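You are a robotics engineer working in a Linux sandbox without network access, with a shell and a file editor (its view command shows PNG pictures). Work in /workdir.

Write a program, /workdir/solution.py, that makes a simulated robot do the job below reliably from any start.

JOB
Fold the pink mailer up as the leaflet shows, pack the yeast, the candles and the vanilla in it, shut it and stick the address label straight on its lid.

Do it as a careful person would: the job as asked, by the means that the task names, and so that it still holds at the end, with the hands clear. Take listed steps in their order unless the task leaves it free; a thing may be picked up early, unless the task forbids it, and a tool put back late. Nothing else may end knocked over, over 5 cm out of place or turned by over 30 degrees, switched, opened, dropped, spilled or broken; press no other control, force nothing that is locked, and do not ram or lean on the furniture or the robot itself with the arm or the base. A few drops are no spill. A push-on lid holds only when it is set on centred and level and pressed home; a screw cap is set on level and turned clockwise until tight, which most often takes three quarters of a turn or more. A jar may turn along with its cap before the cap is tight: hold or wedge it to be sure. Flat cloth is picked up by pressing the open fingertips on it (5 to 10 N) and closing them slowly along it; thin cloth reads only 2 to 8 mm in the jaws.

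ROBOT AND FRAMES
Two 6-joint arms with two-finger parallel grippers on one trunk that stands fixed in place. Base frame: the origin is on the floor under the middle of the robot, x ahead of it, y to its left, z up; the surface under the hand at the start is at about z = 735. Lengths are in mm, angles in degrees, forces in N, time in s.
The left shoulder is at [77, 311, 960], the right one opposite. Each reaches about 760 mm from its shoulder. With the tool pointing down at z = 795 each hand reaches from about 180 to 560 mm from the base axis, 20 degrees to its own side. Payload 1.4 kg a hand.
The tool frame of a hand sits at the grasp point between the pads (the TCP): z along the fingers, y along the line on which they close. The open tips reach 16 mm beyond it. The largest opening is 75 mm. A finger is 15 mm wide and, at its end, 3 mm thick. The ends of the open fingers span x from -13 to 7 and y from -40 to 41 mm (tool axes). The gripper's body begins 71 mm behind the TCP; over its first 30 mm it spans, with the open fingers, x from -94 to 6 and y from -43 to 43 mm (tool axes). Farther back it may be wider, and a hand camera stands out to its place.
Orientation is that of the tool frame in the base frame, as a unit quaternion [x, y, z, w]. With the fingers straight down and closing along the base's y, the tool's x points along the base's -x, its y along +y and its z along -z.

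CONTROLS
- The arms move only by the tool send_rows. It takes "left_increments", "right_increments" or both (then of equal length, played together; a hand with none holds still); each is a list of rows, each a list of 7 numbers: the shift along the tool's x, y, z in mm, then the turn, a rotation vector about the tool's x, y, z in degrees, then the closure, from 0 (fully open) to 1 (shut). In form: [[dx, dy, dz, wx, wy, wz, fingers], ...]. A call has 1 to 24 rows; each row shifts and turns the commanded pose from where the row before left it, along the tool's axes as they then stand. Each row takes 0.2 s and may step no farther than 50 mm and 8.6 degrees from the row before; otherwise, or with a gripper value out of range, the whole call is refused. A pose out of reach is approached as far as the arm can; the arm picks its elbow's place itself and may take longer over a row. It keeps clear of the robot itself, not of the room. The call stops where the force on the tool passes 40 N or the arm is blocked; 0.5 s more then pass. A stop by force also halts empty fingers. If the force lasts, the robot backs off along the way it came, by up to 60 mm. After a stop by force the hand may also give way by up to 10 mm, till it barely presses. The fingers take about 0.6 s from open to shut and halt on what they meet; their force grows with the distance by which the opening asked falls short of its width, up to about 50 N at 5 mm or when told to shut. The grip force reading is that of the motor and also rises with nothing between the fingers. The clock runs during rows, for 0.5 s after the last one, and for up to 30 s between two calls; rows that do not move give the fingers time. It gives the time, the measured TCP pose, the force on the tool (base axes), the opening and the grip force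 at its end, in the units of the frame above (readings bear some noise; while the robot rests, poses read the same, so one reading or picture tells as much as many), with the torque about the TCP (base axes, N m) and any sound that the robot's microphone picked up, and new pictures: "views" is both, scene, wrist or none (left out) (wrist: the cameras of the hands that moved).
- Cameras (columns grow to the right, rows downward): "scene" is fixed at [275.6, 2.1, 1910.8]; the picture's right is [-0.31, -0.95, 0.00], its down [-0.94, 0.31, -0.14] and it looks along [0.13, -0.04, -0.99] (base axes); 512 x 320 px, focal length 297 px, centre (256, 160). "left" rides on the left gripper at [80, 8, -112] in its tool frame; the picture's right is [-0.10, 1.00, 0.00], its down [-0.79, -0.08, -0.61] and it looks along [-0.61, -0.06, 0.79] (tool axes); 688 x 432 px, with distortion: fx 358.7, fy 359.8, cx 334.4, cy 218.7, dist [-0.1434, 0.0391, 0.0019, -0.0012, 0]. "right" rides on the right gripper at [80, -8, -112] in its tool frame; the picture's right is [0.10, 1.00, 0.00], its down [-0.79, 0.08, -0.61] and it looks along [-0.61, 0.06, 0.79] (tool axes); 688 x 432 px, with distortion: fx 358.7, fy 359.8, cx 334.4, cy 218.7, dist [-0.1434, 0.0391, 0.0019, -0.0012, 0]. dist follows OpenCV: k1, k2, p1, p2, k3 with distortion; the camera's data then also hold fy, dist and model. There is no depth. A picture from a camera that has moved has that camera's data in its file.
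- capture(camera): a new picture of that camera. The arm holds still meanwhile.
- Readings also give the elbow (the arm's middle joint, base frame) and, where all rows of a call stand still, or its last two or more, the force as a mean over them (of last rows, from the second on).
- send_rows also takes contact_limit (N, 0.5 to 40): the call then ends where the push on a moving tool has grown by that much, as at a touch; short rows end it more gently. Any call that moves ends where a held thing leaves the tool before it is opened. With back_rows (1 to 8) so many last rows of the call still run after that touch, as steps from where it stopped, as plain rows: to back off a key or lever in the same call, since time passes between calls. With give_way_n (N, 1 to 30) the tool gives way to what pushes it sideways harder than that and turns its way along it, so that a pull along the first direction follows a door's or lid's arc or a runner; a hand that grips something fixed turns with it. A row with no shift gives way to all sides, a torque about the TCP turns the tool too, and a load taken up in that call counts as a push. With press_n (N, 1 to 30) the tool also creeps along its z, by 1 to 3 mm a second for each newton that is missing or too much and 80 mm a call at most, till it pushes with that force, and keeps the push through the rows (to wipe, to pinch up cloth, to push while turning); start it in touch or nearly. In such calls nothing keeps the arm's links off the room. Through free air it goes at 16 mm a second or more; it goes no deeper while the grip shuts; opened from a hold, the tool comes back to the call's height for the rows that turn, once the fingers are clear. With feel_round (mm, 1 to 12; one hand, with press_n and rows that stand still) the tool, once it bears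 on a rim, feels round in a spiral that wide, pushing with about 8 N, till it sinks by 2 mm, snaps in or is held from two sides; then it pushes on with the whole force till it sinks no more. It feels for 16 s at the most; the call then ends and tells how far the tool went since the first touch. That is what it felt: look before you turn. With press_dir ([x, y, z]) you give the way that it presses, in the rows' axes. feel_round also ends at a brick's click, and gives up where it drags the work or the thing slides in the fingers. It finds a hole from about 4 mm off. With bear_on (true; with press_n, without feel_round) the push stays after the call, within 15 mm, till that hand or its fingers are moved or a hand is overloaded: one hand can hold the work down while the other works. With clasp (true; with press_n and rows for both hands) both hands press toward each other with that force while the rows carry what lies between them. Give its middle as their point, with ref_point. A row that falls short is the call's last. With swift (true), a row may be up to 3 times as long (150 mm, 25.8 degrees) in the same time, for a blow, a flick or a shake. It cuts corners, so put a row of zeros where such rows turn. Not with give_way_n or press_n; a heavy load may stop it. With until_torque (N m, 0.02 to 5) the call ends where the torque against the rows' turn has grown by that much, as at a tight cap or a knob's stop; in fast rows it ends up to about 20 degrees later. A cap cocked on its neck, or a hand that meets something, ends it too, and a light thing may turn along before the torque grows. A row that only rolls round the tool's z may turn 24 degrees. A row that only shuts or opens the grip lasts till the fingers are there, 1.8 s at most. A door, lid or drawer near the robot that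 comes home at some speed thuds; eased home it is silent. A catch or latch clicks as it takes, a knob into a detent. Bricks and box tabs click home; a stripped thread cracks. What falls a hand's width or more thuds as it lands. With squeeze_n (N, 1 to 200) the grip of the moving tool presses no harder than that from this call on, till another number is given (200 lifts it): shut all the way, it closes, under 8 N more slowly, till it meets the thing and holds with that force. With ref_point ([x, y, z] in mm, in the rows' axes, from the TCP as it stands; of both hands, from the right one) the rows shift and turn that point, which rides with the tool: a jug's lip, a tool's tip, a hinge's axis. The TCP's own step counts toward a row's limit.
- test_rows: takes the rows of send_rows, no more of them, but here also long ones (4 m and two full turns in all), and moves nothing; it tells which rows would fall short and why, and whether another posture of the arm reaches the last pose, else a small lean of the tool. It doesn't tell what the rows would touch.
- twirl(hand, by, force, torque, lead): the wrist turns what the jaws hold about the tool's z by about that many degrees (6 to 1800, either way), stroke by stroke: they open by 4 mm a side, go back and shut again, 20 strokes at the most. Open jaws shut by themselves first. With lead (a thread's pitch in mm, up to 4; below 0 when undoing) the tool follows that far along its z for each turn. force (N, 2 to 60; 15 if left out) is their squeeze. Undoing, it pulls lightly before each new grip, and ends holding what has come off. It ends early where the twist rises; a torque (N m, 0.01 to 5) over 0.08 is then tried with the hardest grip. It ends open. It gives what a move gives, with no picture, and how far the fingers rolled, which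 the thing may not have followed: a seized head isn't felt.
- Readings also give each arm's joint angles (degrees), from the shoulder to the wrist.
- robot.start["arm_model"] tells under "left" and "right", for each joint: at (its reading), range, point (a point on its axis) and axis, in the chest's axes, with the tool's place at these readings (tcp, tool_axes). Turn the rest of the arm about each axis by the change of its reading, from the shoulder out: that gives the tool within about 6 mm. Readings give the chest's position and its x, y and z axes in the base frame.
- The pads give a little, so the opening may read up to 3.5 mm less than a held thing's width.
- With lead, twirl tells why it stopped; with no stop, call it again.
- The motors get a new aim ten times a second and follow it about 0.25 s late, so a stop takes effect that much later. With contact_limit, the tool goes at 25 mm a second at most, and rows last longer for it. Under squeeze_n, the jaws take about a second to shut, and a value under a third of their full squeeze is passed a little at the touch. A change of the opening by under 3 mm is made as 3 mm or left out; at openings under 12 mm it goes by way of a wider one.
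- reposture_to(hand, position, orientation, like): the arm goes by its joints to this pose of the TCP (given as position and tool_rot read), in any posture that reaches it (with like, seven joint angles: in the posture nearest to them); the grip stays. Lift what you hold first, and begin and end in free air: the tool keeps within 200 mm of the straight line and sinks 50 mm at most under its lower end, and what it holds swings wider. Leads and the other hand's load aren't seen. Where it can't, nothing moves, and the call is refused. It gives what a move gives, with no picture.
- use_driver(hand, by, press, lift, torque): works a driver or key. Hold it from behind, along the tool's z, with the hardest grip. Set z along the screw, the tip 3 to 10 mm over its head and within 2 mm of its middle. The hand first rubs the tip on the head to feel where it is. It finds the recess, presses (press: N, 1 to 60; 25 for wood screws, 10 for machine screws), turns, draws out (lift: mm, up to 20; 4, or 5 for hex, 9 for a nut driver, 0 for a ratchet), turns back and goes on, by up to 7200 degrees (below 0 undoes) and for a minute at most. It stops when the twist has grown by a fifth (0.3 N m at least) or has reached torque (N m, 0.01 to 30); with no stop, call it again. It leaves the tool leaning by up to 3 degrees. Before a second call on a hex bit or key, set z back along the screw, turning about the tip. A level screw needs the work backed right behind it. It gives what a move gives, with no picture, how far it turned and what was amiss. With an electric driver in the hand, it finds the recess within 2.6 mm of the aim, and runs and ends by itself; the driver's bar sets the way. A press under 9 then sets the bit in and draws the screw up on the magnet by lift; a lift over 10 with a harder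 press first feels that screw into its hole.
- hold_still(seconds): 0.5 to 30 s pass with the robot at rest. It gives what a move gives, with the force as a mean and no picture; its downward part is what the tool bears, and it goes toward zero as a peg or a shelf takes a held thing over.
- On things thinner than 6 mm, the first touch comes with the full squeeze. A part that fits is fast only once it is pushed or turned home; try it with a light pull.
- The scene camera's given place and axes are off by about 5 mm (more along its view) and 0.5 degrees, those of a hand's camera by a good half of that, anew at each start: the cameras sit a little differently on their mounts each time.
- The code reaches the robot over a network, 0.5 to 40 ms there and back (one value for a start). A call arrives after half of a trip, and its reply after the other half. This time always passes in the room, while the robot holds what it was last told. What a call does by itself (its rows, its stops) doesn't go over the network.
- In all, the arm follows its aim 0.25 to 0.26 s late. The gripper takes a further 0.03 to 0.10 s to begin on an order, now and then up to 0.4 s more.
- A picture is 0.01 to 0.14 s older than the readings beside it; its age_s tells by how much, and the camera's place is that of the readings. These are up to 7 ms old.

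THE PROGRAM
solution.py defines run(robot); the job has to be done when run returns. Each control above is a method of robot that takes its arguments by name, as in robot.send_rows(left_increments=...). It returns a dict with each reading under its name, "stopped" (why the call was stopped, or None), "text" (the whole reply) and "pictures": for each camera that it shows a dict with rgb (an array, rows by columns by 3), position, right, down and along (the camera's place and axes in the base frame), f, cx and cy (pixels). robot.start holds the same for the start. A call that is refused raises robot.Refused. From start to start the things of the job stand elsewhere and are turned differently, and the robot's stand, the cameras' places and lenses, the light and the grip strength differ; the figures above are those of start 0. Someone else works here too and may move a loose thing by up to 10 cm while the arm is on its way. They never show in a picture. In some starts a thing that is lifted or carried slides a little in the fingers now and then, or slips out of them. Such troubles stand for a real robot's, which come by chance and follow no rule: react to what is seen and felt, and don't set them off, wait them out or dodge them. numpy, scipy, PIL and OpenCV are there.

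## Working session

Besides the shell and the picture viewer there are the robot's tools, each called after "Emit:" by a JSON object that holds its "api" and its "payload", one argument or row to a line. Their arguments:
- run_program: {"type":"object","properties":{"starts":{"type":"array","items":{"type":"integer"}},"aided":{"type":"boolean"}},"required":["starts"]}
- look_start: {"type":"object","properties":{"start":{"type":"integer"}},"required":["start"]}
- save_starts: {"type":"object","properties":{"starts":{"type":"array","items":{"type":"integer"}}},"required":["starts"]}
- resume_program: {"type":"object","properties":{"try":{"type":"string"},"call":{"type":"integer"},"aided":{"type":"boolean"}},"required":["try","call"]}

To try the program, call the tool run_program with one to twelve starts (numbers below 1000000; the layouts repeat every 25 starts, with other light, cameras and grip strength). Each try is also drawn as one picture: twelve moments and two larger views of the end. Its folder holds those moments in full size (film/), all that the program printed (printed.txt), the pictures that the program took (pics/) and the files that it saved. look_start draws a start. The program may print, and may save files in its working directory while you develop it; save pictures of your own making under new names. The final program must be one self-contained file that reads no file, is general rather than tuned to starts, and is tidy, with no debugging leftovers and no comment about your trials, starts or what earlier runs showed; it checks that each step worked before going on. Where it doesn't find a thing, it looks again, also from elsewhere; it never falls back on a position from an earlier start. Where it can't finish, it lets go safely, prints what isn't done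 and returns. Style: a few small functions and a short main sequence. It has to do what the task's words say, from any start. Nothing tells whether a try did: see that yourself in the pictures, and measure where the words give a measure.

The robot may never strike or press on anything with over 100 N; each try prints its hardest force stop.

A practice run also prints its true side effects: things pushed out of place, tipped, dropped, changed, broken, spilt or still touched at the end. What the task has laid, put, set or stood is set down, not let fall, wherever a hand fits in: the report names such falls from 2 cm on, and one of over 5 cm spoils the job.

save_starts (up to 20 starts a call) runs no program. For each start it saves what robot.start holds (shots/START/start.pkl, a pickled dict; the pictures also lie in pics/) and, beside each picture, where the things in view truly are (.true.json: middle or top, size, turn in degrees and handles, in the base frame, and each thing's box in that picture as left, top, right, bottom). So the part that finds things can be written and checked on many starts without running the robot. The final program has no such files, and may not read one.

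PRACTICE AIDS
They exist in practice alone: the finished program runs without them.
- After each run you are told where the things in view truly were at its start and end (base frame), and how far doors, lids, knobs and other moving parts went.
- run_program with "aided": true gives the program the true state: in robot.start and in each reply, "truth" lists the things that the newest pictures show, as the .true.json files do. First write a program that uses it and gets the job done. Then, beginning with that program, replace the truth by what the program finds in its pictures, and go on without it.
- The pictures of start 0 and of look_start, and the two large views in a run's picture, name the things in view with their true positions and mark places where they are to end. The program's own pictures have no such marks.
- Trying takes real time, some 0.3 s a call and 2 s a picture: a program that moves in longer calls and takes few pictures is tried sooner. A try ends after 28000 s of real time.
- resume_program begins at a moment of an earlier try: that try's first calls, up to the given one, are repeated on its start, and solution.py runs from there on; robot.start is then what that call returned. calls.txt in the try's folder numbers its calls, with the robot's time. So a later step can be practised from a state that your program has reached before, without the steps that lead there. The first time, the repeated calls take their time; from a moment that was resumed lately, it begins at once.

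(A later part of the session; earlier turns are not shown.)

```bash
cd /workdir && ls && cat final.sh && cat mk.sh && wc -l src/*
```

```text
dev
final.sh
last.sh
mk.sh
pics
pics.sh
rc.sh
runs
shots
solution.py
src
src_078
src_079
src_086
src_090
src_093
src_094
src_096
src_104
src_109
start0
tmp
#!/bin/sh
# builds the tidy solution.py
cat src/a_core.py src/b_blank.py src/c_see.py src/c2_look.py src/d_fold.py src/d2_set.py src/e_pack.py src/f_lid.py src/g_label.py src/h_main.py src/i_run.py | grep -vE "^ *(show|tab|lab|cart|keep)\(|^ *print\('|self.force = " > solution.py
python3 -c "compile(open('solution.py').read(),'solution.py','exec')"
#!/bin/sh
# mk.sh "devrun arguments" [extra dev file]
cat src/a_core.py src/b_blank.py src/c_see.py src/c2_look.py src/d_fold.py src/d2_set.py src/e_pack.py src/f_lid.py src/g_label.py src/h_main.py dev/dt.py $2 > solution.py
printf '\n\ndef run(robot):\n    devrun(robot,%s)\n' "$1" >> solution.py
  412 src/a_core.py
   55 src/b_blank.py
  160 src/c2_look.py
  243 src/c_see.py
  147 src/d2_set.py
  250 src/d_fold.py
  165 src/e_pack.py
  116 src/f_lid.py
   95 src/g_label.py
  230 src/h_main.py
   16 src/i_run.py
 1889 total
```

```bash
cd /workdir && cat src/d_fold*
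```

```text
# ---- Folding the walls ----


def hold(bot, arm, box, spot, R, force=20, height=130):
    """Press something to the table with closed fingers."""
    arm.use()
    side, at = box.toward(arm), vec(*spot)
    bot.travel(arm, side(at + height * Z, R), grip=1)
    bot.go(arm, side(at + 15 * Z, R))
    bot.go(arm, side(at, R), side(at, R, -force * Z), step=5)


def clamp(bot, arm, box, spot, R):
    """Hold the box down by one of its walls."""
    side, at = box.toward(arm), vec(*spot)
    arm.use()
    bot.travel(arm, side(at + 80 * Z, R), grip=0.4)
    bot.land(arm, side(at, R), 35 * Z)
    bot.jaws(arm, 0, rows=5, squeeze_n=40)
    if arm.width < 1:
        raise Failed("the wall was missed")
    bot.go(arm, side(at, R, -16 * Z), step=5)
    show(bot, arm, side, 'clamped')


def crease(bot, arm, box, hinge, out, length, R, angle, attempt, by_ear=False):
    """Break a flat panel's crease: one finger presses by the hinge, the other grips the free edge, and the hand rolls.

    Each attempt takes a slightly different place and dip of the hand. Gives whether the panel stayed in the fingers.
    """
    side, out = box.toward(arm), vec(*out, 0)
    axis, press = np.cross(out, Z), -23 * Z
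    inner = -arm.side * np.sign(R[:, 1] @ out) * Y
    opening = min(75, length + 6)
    shift, dip = ((0, 2.5), (1, 1.5), (0, 0.8), (3, 1.8), (2, 3.5), (-1, 1.5), (2, 0.3))[attempt % 7]
    pivot, level = vec(*hinge, CARD) + out * (length - opening + shift), turn(axis, -dip) @ R
    arm.use(inner * (opening / 2 + 3))
    bot.travel(arm, side(pivot + 100 * Z, level), grip=1 - opening / 75)
    bot.land(arm, side(pivot + 8 * Z, level))
    bot.go(arm, side(pivot, level), side(pivot, level, press), step=4)
    show(bot, arm, side, 'down')
    bot.jaws(arm, length - 9, rows=5, squeeze_n=10)
    show(bot, arm, side, 'pinched')
    arm.use(inner * (arm.width / 2 + 4.5))
    pivot[:2] = side.local(arm.aim.p)[:2]
    bot.go(arm, side(pivot, turn(axis, 2) @ R, press), step=0.6)
    show(bot, arm, side, 'begun')
    if by_ear:  # a harder squeeze would drag the pressing finger over the ear
        for part, squeeze in ((7, 12), (14, 13), (22, 14), (32, 14), (42, 14)):
            bot.go(arm, side(pivot, turn(axis, part) @ R, press), step=2, squeeze_n=squeeze)
            show(bot, arm, side, 'begun')
    bot.go(arm, side(pivot, turn(axis, angle) @ R, press), step=4, squeeze_n=14 if by_ear else 20)
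    bot.wait(2)
    show(bot, arm, side, 'rolled')
    held = arm.width > length - 8
    rolled = turn(axis, 0.7 * (angle - 14)) @ R
    bot.go(arm, side(pivot, rolled, press), side(pivot + 3 * Z, rolled), step=5)
    bot.go(arm, side(pivot + 3 * Z - 25 * rolled[:, 2], rolled), step=8, grip=1 - min(75, length + 5) / 75, squeeze_n=200)
    bot.go(arm, side(pivot + vec(10, 70, 110), R))
    arm.use()
    arm.busy = False
    return held


# How a fingertip pushes each panel round. A row gives, for one angle of the fold: the tip's place on the flat
# blank and its distance behind the panel, the hand's bearing and leans, the push, and the jaws' opening.
STROKES = {
    "back": [(10, 262, 70, 26, 180, -33, 46, 0.3, 0), (45, 258, 60, 24, 180, -30, 48, 1.2, 0),
             (70, 272, 60, 16, 180, -20, 48, 1.3, 0), (90, 270, 60, 7, 180, -12, 50, 1.3, 0), (140, 270, 60, 4, 180, 0, 50, 1.4, 0)],
    "front": [(12, -130, 60, 10, 90, -20, 25, 0, 0), (22, -127, 60, 13, 90, -20, 25, 0.5, 0), (45, -124, 60, 9.5, 90, -20, 25, 3.5, 0),
              (62, -121, 60, 7, 90, -21, 25, 4, 0), (76, -114, 60, 5, 90, -21, 25, 4, 0), (90, -110, 60, 3.5, 90, -22, 25, 4.5, 0),
              (132, -110, 60, 3, 90, -14, 25, 5, 0), (150, -112, 60, 3, 90, -8, 22, 11, 0)],
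    "back ear": [(-15, 90, 140, 8, 195, -10, 48, 0, 0), (20, 90, 139, 4, 200, -10, 48, 2, 0),
                 (90, 90, 137, 4, 220, -25, 42, 2, 0), (150, 90, 139, 2, 240, -38, 28, 2, 0), (160, 90, 140, 2, 244, -38, 25, 2, 0)],
    "side": [(14, 24, 237, 12, 180, -20, 25, 0, 0), (22, 24, 234, 16, 180, -22, 25, 0.3, 0), (52, 24, 226, 10, 180, -34, 22, 1.2, 0),
             (82, 24, 224, 4, 180, -44, 15, 1.3, 0), (97, 24, 224, 4, 180, -44, 10, 1.3, 72), (128, 24, 224, 4, 180, -44, 14, 2, 72),
             (154, 24, 224, 3, 180, -44, 21, 3, 72), (167, 24, 224, 2, 180, -44, 23, 3, 62), (180, 25, 223, 1, 180, -44, 21, 3.5, 59),
             (213, 28, 222, 0, 180, -44, 10, 5, 50), (240, 30, 224, 0, 180, -42, 2, 4, 38), (255, 30, 224, 0, 180, -42, -2, 2, 27),
             (270, 30, 224, 0, 180, -42, -2, 0, 14)],
}
ROLLING = 185  # from this angle of the side stroke on, the second finger keeps the outer wall upright


def stroke_pose(side, name, folds, angle):
    """The hand's pose and opening at one angle of a stroke, and the directions in which the card then holds the hand."""
    keys = np.array(STROKES[name])
    u, v, behind, bearing, ahead, outward, push, opening = (np.interp(angle, keys[:, 0], k) for k in keys.T[1:])
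    tool, pull, held = hand(bearing, ahead, outward), 0, [Y]
    if name == "back":
        R, t = lift({"back": angle, "lid": min(8, angle / 6)}, "flap")
    elif name == "front":
        R, t = lift({name: angle}, name)
    elif name == "back ear":
        R, t = lift({**folds, (name, 1): angle}, (name, 1))
        held = []
    elif folds["inner"] > 70 and angle < ROLLING:  # rolled in before: the second finger first puts the outer wall back up
        R, t = lift({("outer", 1): min(90, angle - ROLLING + 100)}, ("outer", 1))
        tool = turn(X, np.interp(angle, (125, ROLLING), (-42, -22))) @ hand(180, -44, 0)
        return side(R @ vec(u, 154, 0) + t - 37 * tool[:, 1], tool, np.interp(angle, (135, 175), (0, 4)) * R[:, 2]), 74, [side.axes @ X]
    else:
        top = np.interp(angle, (22, 52, 213, 270), (0, 9, 13, 70))
        outer = np.clip(angle - top - max(26, min(70, folds["inner"] + 5)), 0, 90)
        R, t = lift({("outer", 1): outer, ("top", 1): top, ("inner", 1): angle - outer - top}, ("inner", 1))
        tool, held = turn(X, -outward) @ hand(bearing, ahead, 0), [X, Y] if angle >= ROLLING else [X]
        pull = np.interp(angle, (110, 140, 170, 182, 213, 240, 262), (0, 2, 2, 3.5, 6, 5, 1)) * (Y + 0.5 * (angle >= ROLLING) * Z)
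    tip = R @ vec(u, v, -behind) + t + tool[:, 1] * np.sign(tool[1, 1]) * opening / 2
    tip[2] = max(tip[2], 11)
    return side(tip, tool, push * R[:, 2] - pull), opening, [side.axes @ d for d in held]


def stroke(bot, arm, box, name, folds, start, top, away):
    """Come in from `away` and push a panel round from start to top degrees."""
    side = box.toward(arm)
    arm.use()
    (p, R, _), opening, _ = stroke_pose(side, name, folds, start)
    near = p + side.axes @ away
    bot.travel(arm, Pose(vec(*near[:2], max(near[2] + 30, TABLE + 130)), R), grip=1 - opening / 75)
    bot.go(arm, Pose(near + 30 * Z, R), Pose(near + 12 * Z, R))
    arm.sync()
    bot.go(arm, Pose(near, R), Pose(p, R), step=9)
    arm.sync()
    unloaded = arm.bias.copy()
    for angle in [*np.linspace(start, top, round((top - start) / 13) + 1)[1:], top, top]:
        pose, opening, held = stroke_pose(side, name, folds, angle)
        if len(held) > 1 and unloaded is not None:
            arm.bias, unloaded = unloaded, None
        for _ in range(4):
            bot.go(arm, pose, step=12, grip=1 - opening / 75, squeeze_n=10)
            push = without(pose.f, held)
            lag = (pose.p - arm.pose.p) @ push / max(0.1, norm(push))
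            show(bot, arm, side, '%s %d' % (name, angle), pose)
            arm.sync(*held)
            if lag < 4.5:
                break
        else:
            raise Failed(f"the {name} panel did not give way")


def relax(bot, arm, box, name, folds, top, away):
    """Let a panel spring back gently and leave it."""
    side = box.toward(arm)
    angles = np.linspace(top, 0.7 * (top - 20) - 15, 7)[1:]
    poses = [stroke_pose(side, name, folds, angle)[0] for angle in angles]
    arm.bias *= 0
    bot.go(arm, *[Pose(p, R, f * share) for (p, R, f), share in zip(poses, (0.8, 0.6, 0.4, 0.2, 0, 0))], step=12)
    bot.go(arm, Pose(poses[-1].p + side.axes @ away, poses[-1].R))
    show(bot, arm, side, name + ' left')
    rise(bot, arm)


def turn_ear(bot, arm, box, start, splayed):
    """Take a front ear that stands at start degrees by its top edge, and turn it in well past square. One that is splayed back is swept up first."""
    side = box.toward(arm)

    def at(angle, above=0):
        R, t = lift({"front": 87, ("front ear", 1): angle}, ("front ear", 1))
        tool = lift({"front": 87, ("front ear", 1): max(angle, 30)}, ("front ear", 1))[0] @ turn(Z, 10) @ frame(X, -Y)
        return side(R @ vec(-114, 126, CARD / 2) + t + above * Z, tool)

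    gripped = max(start, 30)
    arm.use()
    p, R, _ = at(start)
    p = p + splayed * side.axes @ vec(-12, -23, 0)
    bot.travel(arm, Pose(p + 90 * Z, R), grip=0 if splayed else 0.2)
    bot.land(arm, Pose(p, R), 35 * Z)
    if splayed:
        bot.go(arm, at(gripped), step=6, grip=0.4)
    bot.go(arm, *[at(gripped)] * 3, step=6, grip=1, squeeze_n=20)
    show(bot, arm, side, 'gripped')
    bot.go(arm, *map(at, np.linspace(gripped, 156, 13)[1:]))
    bot.wait(4)
    show(bot, arm, side, 'turned')
    bot.go(arm, *map(at, (135, 115, 95)))
    bot.jaws(arm, 22, squeeze_n=200)
    bot.go(arm, at(95, 40), at(95, 100))
    show(bot, arm, side, 'ear left')
    rise(bot, arm)


def anchor(bot, arm, box, back):
    """Pull the back wall upright by one of its ears, and hold the mailer down by it."""
    side = box.toward(arm)

    def at(wall, ear, above=0, press=0):
        R, t = lift({"back": wall, ("back ear", 1): ear}, ("back ear", 1))
        tool = hand(180, 48 - wall, 0)
        return side(R @ vec(98, 136, CARD / 2) + t - above * tool[:, 2], tool, -press * Z)

    arm.use()
    bot.travel(arm, at(back, 78, 110), grip=0.35)
    bot.land(arm, at(back, 78), 35 * Z)
    bot.jaws(arm, 0, squeeze_n=40)
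    show(bot, arm, side, 'gripped')
    if arm.width < 1:
        raise Failed("the back ear was missed")
    bot.go(arm, at(85, 88, press=4), at(85.5, 88, press=11), step=4)
    show(bot, arm, side, 'anchored')


def seat(bot, arm, box):
    """Push the rolled-in wall flat with one finger, without pinching it, and press on its top with the palm till both tabs have clicked."""
    side = box.toward(arm)

    def at(height, out=0, press=0):
        return side((-42, 95.3, height), hand(180, -45, 0), (0, out, -press))

    arm.use((47, 0, -47))
    arm.bias *= 0
    for out in (7, 7, 8, 6, 9, 7, 8):
        with tolerating():
            bot.jaws(arm, 18, squeeze_n=200)
            bot.go(arm, at(30, 3), step=5)
            tab(bot, arm, 'leant')
            bot.jaws(arm, 10.8)
            if 9.6 < arm.width < 12:
                bot.go(arm, at(17, out - 1, 4), at(17, out, 12), at(17, out, 29), step=3)
                bot.wait(2)
                tab(bot, arm, 'pressed')
                bot.go(arm, at(17, 1, 29), step=3)
                bot.wait(1.5)
                bot.go(arm, at(17, 0, 12), step=3)
        tab(bot, arm, 'eased')
        if bot.clicks >= 2:
            break
    else:
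        raise Failed("the side wall's tabs did not click")
    with tolerating():
        bot.jaws(arm, 17)
        bot.go(arm, at(19, 0, 27), step=3)
        bot.wait(1.5)
        tab(bot, arm, 'home')
        bot.go(arm, at(19, 0, 10), step=3)


def fold_side(bot, arm, box, outer, inner):
    """Raise a side wall whose two panels are bent by these angles, roll it in over the ears and lock it."""
    if outer < 8 and inner < 35:
        start, away = 14, 18 * Y
    else:
        start, away = outer - 13 + (inner if inner <= 70 else ROLLING - 100), vec(0, 14, 4)
    stroke(bot, arm, box, "side", {"inner": inner}, start, 240, away)
    bot.go(arm, *[stroke_pose(box.toward(arm), "side", {"inner": inner}, 262)[0]] * 5, step=4, grip=1, squeeze_n=25)
    bot.jaws(arm, 0, squeeze_n=45)
    bot.wait(2)
    tab(bot, arm, 'pinched')
    if not 7 < arm.width < 12:
        raise Failed("the side wall did not roll in over the ears")
    seat(bot, arm, box)
```

```bash
cd /workdir && cat src/h_main.py src/i_run.py
```

```text
# ---- The steps ----


LEFT, RIGHT, NEARER = 1, -1, 0
FRONT_GRIP = (-61.5, 45, 46), hand(90, 0, 48)


def crease_side(bot, arm, helper, box, attempt):
    crease(bot, arm, box.place, (9, 174), (0, 1), 67, hand(180, -15, 0), 42, attempt)


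def lift_back(bot, arm, helper, box, attempt):
    """Raise the back wall and lid part way, which leaves room to push the mailer on from the robot."""
    if box["back"] < 13:
        if not crease(bot, arm, box.place, (65.5, 116), (1, 0), 65.5, hand(90, 0, 0), 52, attempt, by_ear=True):
            raise Failed("the back wall slipped out of the fingers")
    hold(bot, helper, box.place, (5, 10, CARD), hand(90, -20, 15))
    stroke(bot, arm, box.place, "back", {}, 10, 90, 40 * Y)
    bot.wait(2)
    relax(bot, arm, box.place, "back", {}, 90, vec(0, 60, 20))


def crease_front(bot, arm, helper, box, attempt):
    crease(bot, arm, box.place, (-61.5, 60), (-1, 0), 69, hand(90, 0, 18), 41, attempt)


def raise_front(bot, arm, helper, box, attempt):
    top = 147 if box["front"] < 70 else 152
    hold(bot, helper, box.place, (32, 30, CARD), hand(90, 0, 35))
    stroke(bot, arm, box.place, "front", {}, max(12, box["front"] - 12), top, -20 * X)
    bot.wait(5)
    relax(bot, arm, box.place, "front", {}, top, vec(-15, 0, 20))
    box["front ear", LEFT] = box["front ear", RIGHT] = -14


def raise_back(bot, arm, helper, box, attempt):
    hold(bot, helper, box.place, (-5, 150, CARD), hand(180, 0, 40))
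    stroke(bot, arm, box.place, "back", {}, box["back"] - 8, 136, 40 * Y)
    bot.wait(5)
    relax(bot, arm, box.place, "back", {}, 136, vec(0, 60, 20))


def turn_back_ear(bot, arm, helper, box, attempt):
    hold(bot, helper, box.place, (0, 22, CARD), hand(90, 0, 30), height=170)
    stroke(bot, arm, box.place, "back ear", {"back": 69}, -15, 157 + attempt / 2, vec(5, 45, 35))
    bot.wait(4)
    relax(bot, arm, box.place, "back ear", {"back": 69}, 157, vec(0, 30, 40))
    box["back"] = 66


def turn_front_ear(bot, arm, helper, box, attempt):
    ear = box["front ear", arm.side]
    hold(bot, helper, box.place, (0, 135, CARD), hand(90, 0, 35), force=15)
    turn_ear(bot, arm, box.place, ear if ear > 45 else 0, attempt > 0 and ear <= 45)


def lock_side(bot, arm, helper, box, attempt):
    if attempt == 0:
        bot.clicks = 0
    if box["outer", helper.side] > 85:
        clamp(bot, helper, box.place, (-15, 95, 50), hand(180, -29, 0))
    else:
        anchor(bot, helper, box.place, box["back"])
    outer, inner = box["outer", arm.side], box["top", arm.side] + box["inner", arm.side]
    box["top", arm.side] = 30
    fold_side(bot, arm, box.place, outer, inner)
    for name in ("front ear", "back ear", "top"):
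        box[name, arm.side] = 90
    box["front"] = box["back"] = 90


def turn_flap(bot, arm, helper, box, attempt):
    clamp(bot, helper, box.place, *FRONT_GRIP)
    bend_flap(bot, arm, box.place)
    box["lid"] = -9


def turn_wing(bot, arm, helper, box, attempt):
    clamp(bot, helper, box.place, *FRONT_GRIP)
    fold_wing(bot, arm, box.place)
    box["lid"] = -9


def shut(bot, arm, helper, box, attempt):
    if attempt % 2 and box["lid"] < 30:  # a wing may have caught on its wall
        for pair in (bot.arms, bot.arms[::-1]):
            turn_wing(bot, *pair, box, attempt)
            for each in pair:
                let_go(bot, each)
            look(bot, box)
    shut_lid(bot, arm, box.place, box["lid"])


def hands(bot, box, side):
    """The hand that works on this side, and the one that helps."""
    return bot.arms[::side or (LEFT if box.state[1] > bot.origin[1] else RIGHT)]


def put_back(bot, arm, helper, table, attempt):
    """Bring the mailer back if it has strayed from where this arm can work on it. An open box is moved by its front wall."""
    box, slack = table.box, 1.5
    if box["front ear", RIGHT] > 60:  # once the ears are in, the hands lean toward the trunk and need more room there
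        table.station[0] = arm.cal[6] + 415
        cramped = (box.place.toward(arm).world(120 * Y) - arm.cal[6:9]) @ (1, -0.12 * arm.side, 0) < 376
        slack = 1.5 if attempt or cramped else 4.5
    if at_station(table, slack) or box["lid"] > 15:
        return
    if max(box["outer", LEFT], box["outer", RIGHT]) < 10:
        bring_to_station(bot, table)
        return
    with tolerating():
        clamp(bot, helper, box.place, *FRONT_GRIP)
        goal = Place(*table.station)
        bot.follow(helper, *[place.toward(helper)(*FRONT_GRIP, -2 * Z) for place in (box.place, goal, goal)], step=5)
        show(bot, helper, goal.toward(helper), 'put back')
    let_go(bot, helper)
    look(bot, box)


def folding(action, side, goals, least=None):
    """A step in which the hand on one side repeats an action that should leave some folds at these goals.

    It is done when a look shows the first of them bent by at least that angle. With no angle given, the action itself tells.
    """
    panel = next(iter(goals))

    def step(bot, table):
        box = table.box
        for attempt in range(8):
            put_back(bot, *hands(bot, box, side), table, attempt)
            arm, helper = hands(bot, box, side)
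            sure = False
            with tolerating():
                action(bot, arm, helper, box, attempt)
                sure = not least
            let_go(bot, arm)
            let_go(bot, helper)
            for name, angle in goals.items():
                box[name] = angle
            look(bot, box, [] if sure else list(goals))
            if sure or least and box[panel] >= least - 0.5 * attempt:
                if goals[panel] > 80:
                    box[panel] = goals[panel]
                return
        raise Failed(f"the fold stays at {box[panel]:.0f} degrees")

    return step


def settle(bot, table):
    bring_to_station(bot, table)
    calibrate(bot, table.box)


def push_on(bot, table):
    table.station[0] = bot.origin[0] + 408
    bring_to_station(bot, table)


def swing(bot, table):
    """Turn the shut box so that the label hand can meet it square."""
    table.station = vec(bot.origin[0] + 455, table.station[1] + 15, 24)
    bring_to_station(bot, table, 2.5)


def fetch_label(bot, table):
    """Bring the label over the box with the right hand; gives that hand's axes in the label's frame."""
    label, arm = table.label, bot.right
    for attempt in range(5):
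        view = first(see_from(bot, arm, label.place.world(75 * Z), label.place(Z, hand(90, lean, 0)).R, (250,)) for lean in (-45, -30, -15, 0))
        if not spot(view, label, label.state[:2], 40, label.state[2] + np.arange(-20, 21, 10)):
            find(bot, table, label)
            if attempt == 0:
                continue
        cart(bot, label, 'label')
        taking, R = pinch_axes(arm, label.place)
        print('skew', np.degrees(rotvec(taking @ hand(90, -45, 0).T)))
        with tolerating():
            take_label(bot, arm, label.place, taking)
        with tolerating():
            rise(bot, arm)
        bot.travel(arm, peeled(Place(*label_state(table.box)), R, 125, 72), grip=1)
        if not spot(see(bot), label, label.state[:2], 15, label.state[2:]):
            return R
    raise Failed("the label did not come off the feeder")


def label_box(bot, table):
    box, (left, right) = table.box, bot.arms
    R = fetch_label(bot, table)
    stick_label(bot, right, left, aim_label(bot, right, left, box, R), Place(*label_state(box)), R)
    lookout(bot, right, box)
    dab(bot, left, Place(*label_state(box)))
    look(bot, box)
    for arm in bot.arms:
        withdraw(bot, arm)
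    stuck, wanted = Block("pale", 85, 60, 71, 71), label_state(box)
    seen = spot(overview(bot), stuck, wanted[:2], 25, wanted[2] + vec(-12, 0, 12))
    cart(bot, stuck, 'stuck')
    if not seen or abs(stuck.state[2] - wanted[2]) > 6:
        raise Failed("the label does not show straight on the lid")


STEPS = {
    "find the things": survey,
    "move the cartons aside": clear_station,
    "lay the blank straight": settle,
    "crease the left wall": folding(crease_side, LEFT, {("inner", LEFT): 21}, 14),
    "crease the right wall": folding(crease_side, RIGHT, {("inner", RIGHT): 21}, 14),
    "lift the lid": folding(lift_back, NEARER, {"back": 41}, 30),
    "push the blank on": push_on,
    "crease the front wall": folding(crease_front, NEARER, {"front": 20}, 14),
    "raise the front wall": folding(raise_front, NEARER, {"front": 86}, 76),
    "raise the back wall": folding(raise_back, NEARER, {"back": 76}, 69),
    "turn in the left back ear": folding(turn_back_ear, LEFT, {("back ear", LEFT): 89}, 70),
    "turn in the right back ear": folding(turn_back_ear, RIGHT, {("back ear", RIGHT): 89}, 70),
    "turn in the left front ear": folding(turn_front_ear, LEFT, {("front ear", LEFT): 89}, 60),
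    "turn in the right front ear": folding(turn_front_ear, RIGHT, {("front ear", RIGHT): 89}, 60),
    "lock the left wall": folding(lock_side, LEFT, {("outer", LEFT): 90, ("inner", LEFT): 90}),
    "lock the right wall": folding(lock_side, RIGHT, {("outer", RIGHT): 90, ("inner", RIGHT): 90}),
    "pack the cartons": pack,
    "bend the flap": folding(turn_flap, LEFT, {"flap": 66}, 42),
    "fold the left wing": folding(turn_wing, LEFT, {("wing", LEFT): 90}, 76),
    "fold the right wing": folding(turn_wing, RIGHT, {("wing", RIGHT): 90}, 76),
    "shut the lid": folding(shut, NEARER, {"lid": 91, "flap": 88}, 87.5),
    "turn the box": swing,
    "stick on the label": label_box,
}


def run(robot):
    bot, table = Bot(robot), Table()
    for done, step in enumerate(STEPS.values()):
        try:
            step(bot, table)
        except Exception as trouble:
            print(f"Stopped: {trouble}. Not done: {', '.join(list(STEPS)[done:])}.")
            break
    else:
        print("The mailer is folded, packed, shut and labelled.")
    for action in (let_go, withdraw):
        for arm in bot.arms:
            with tolerating():
                action(bot, arm)
```

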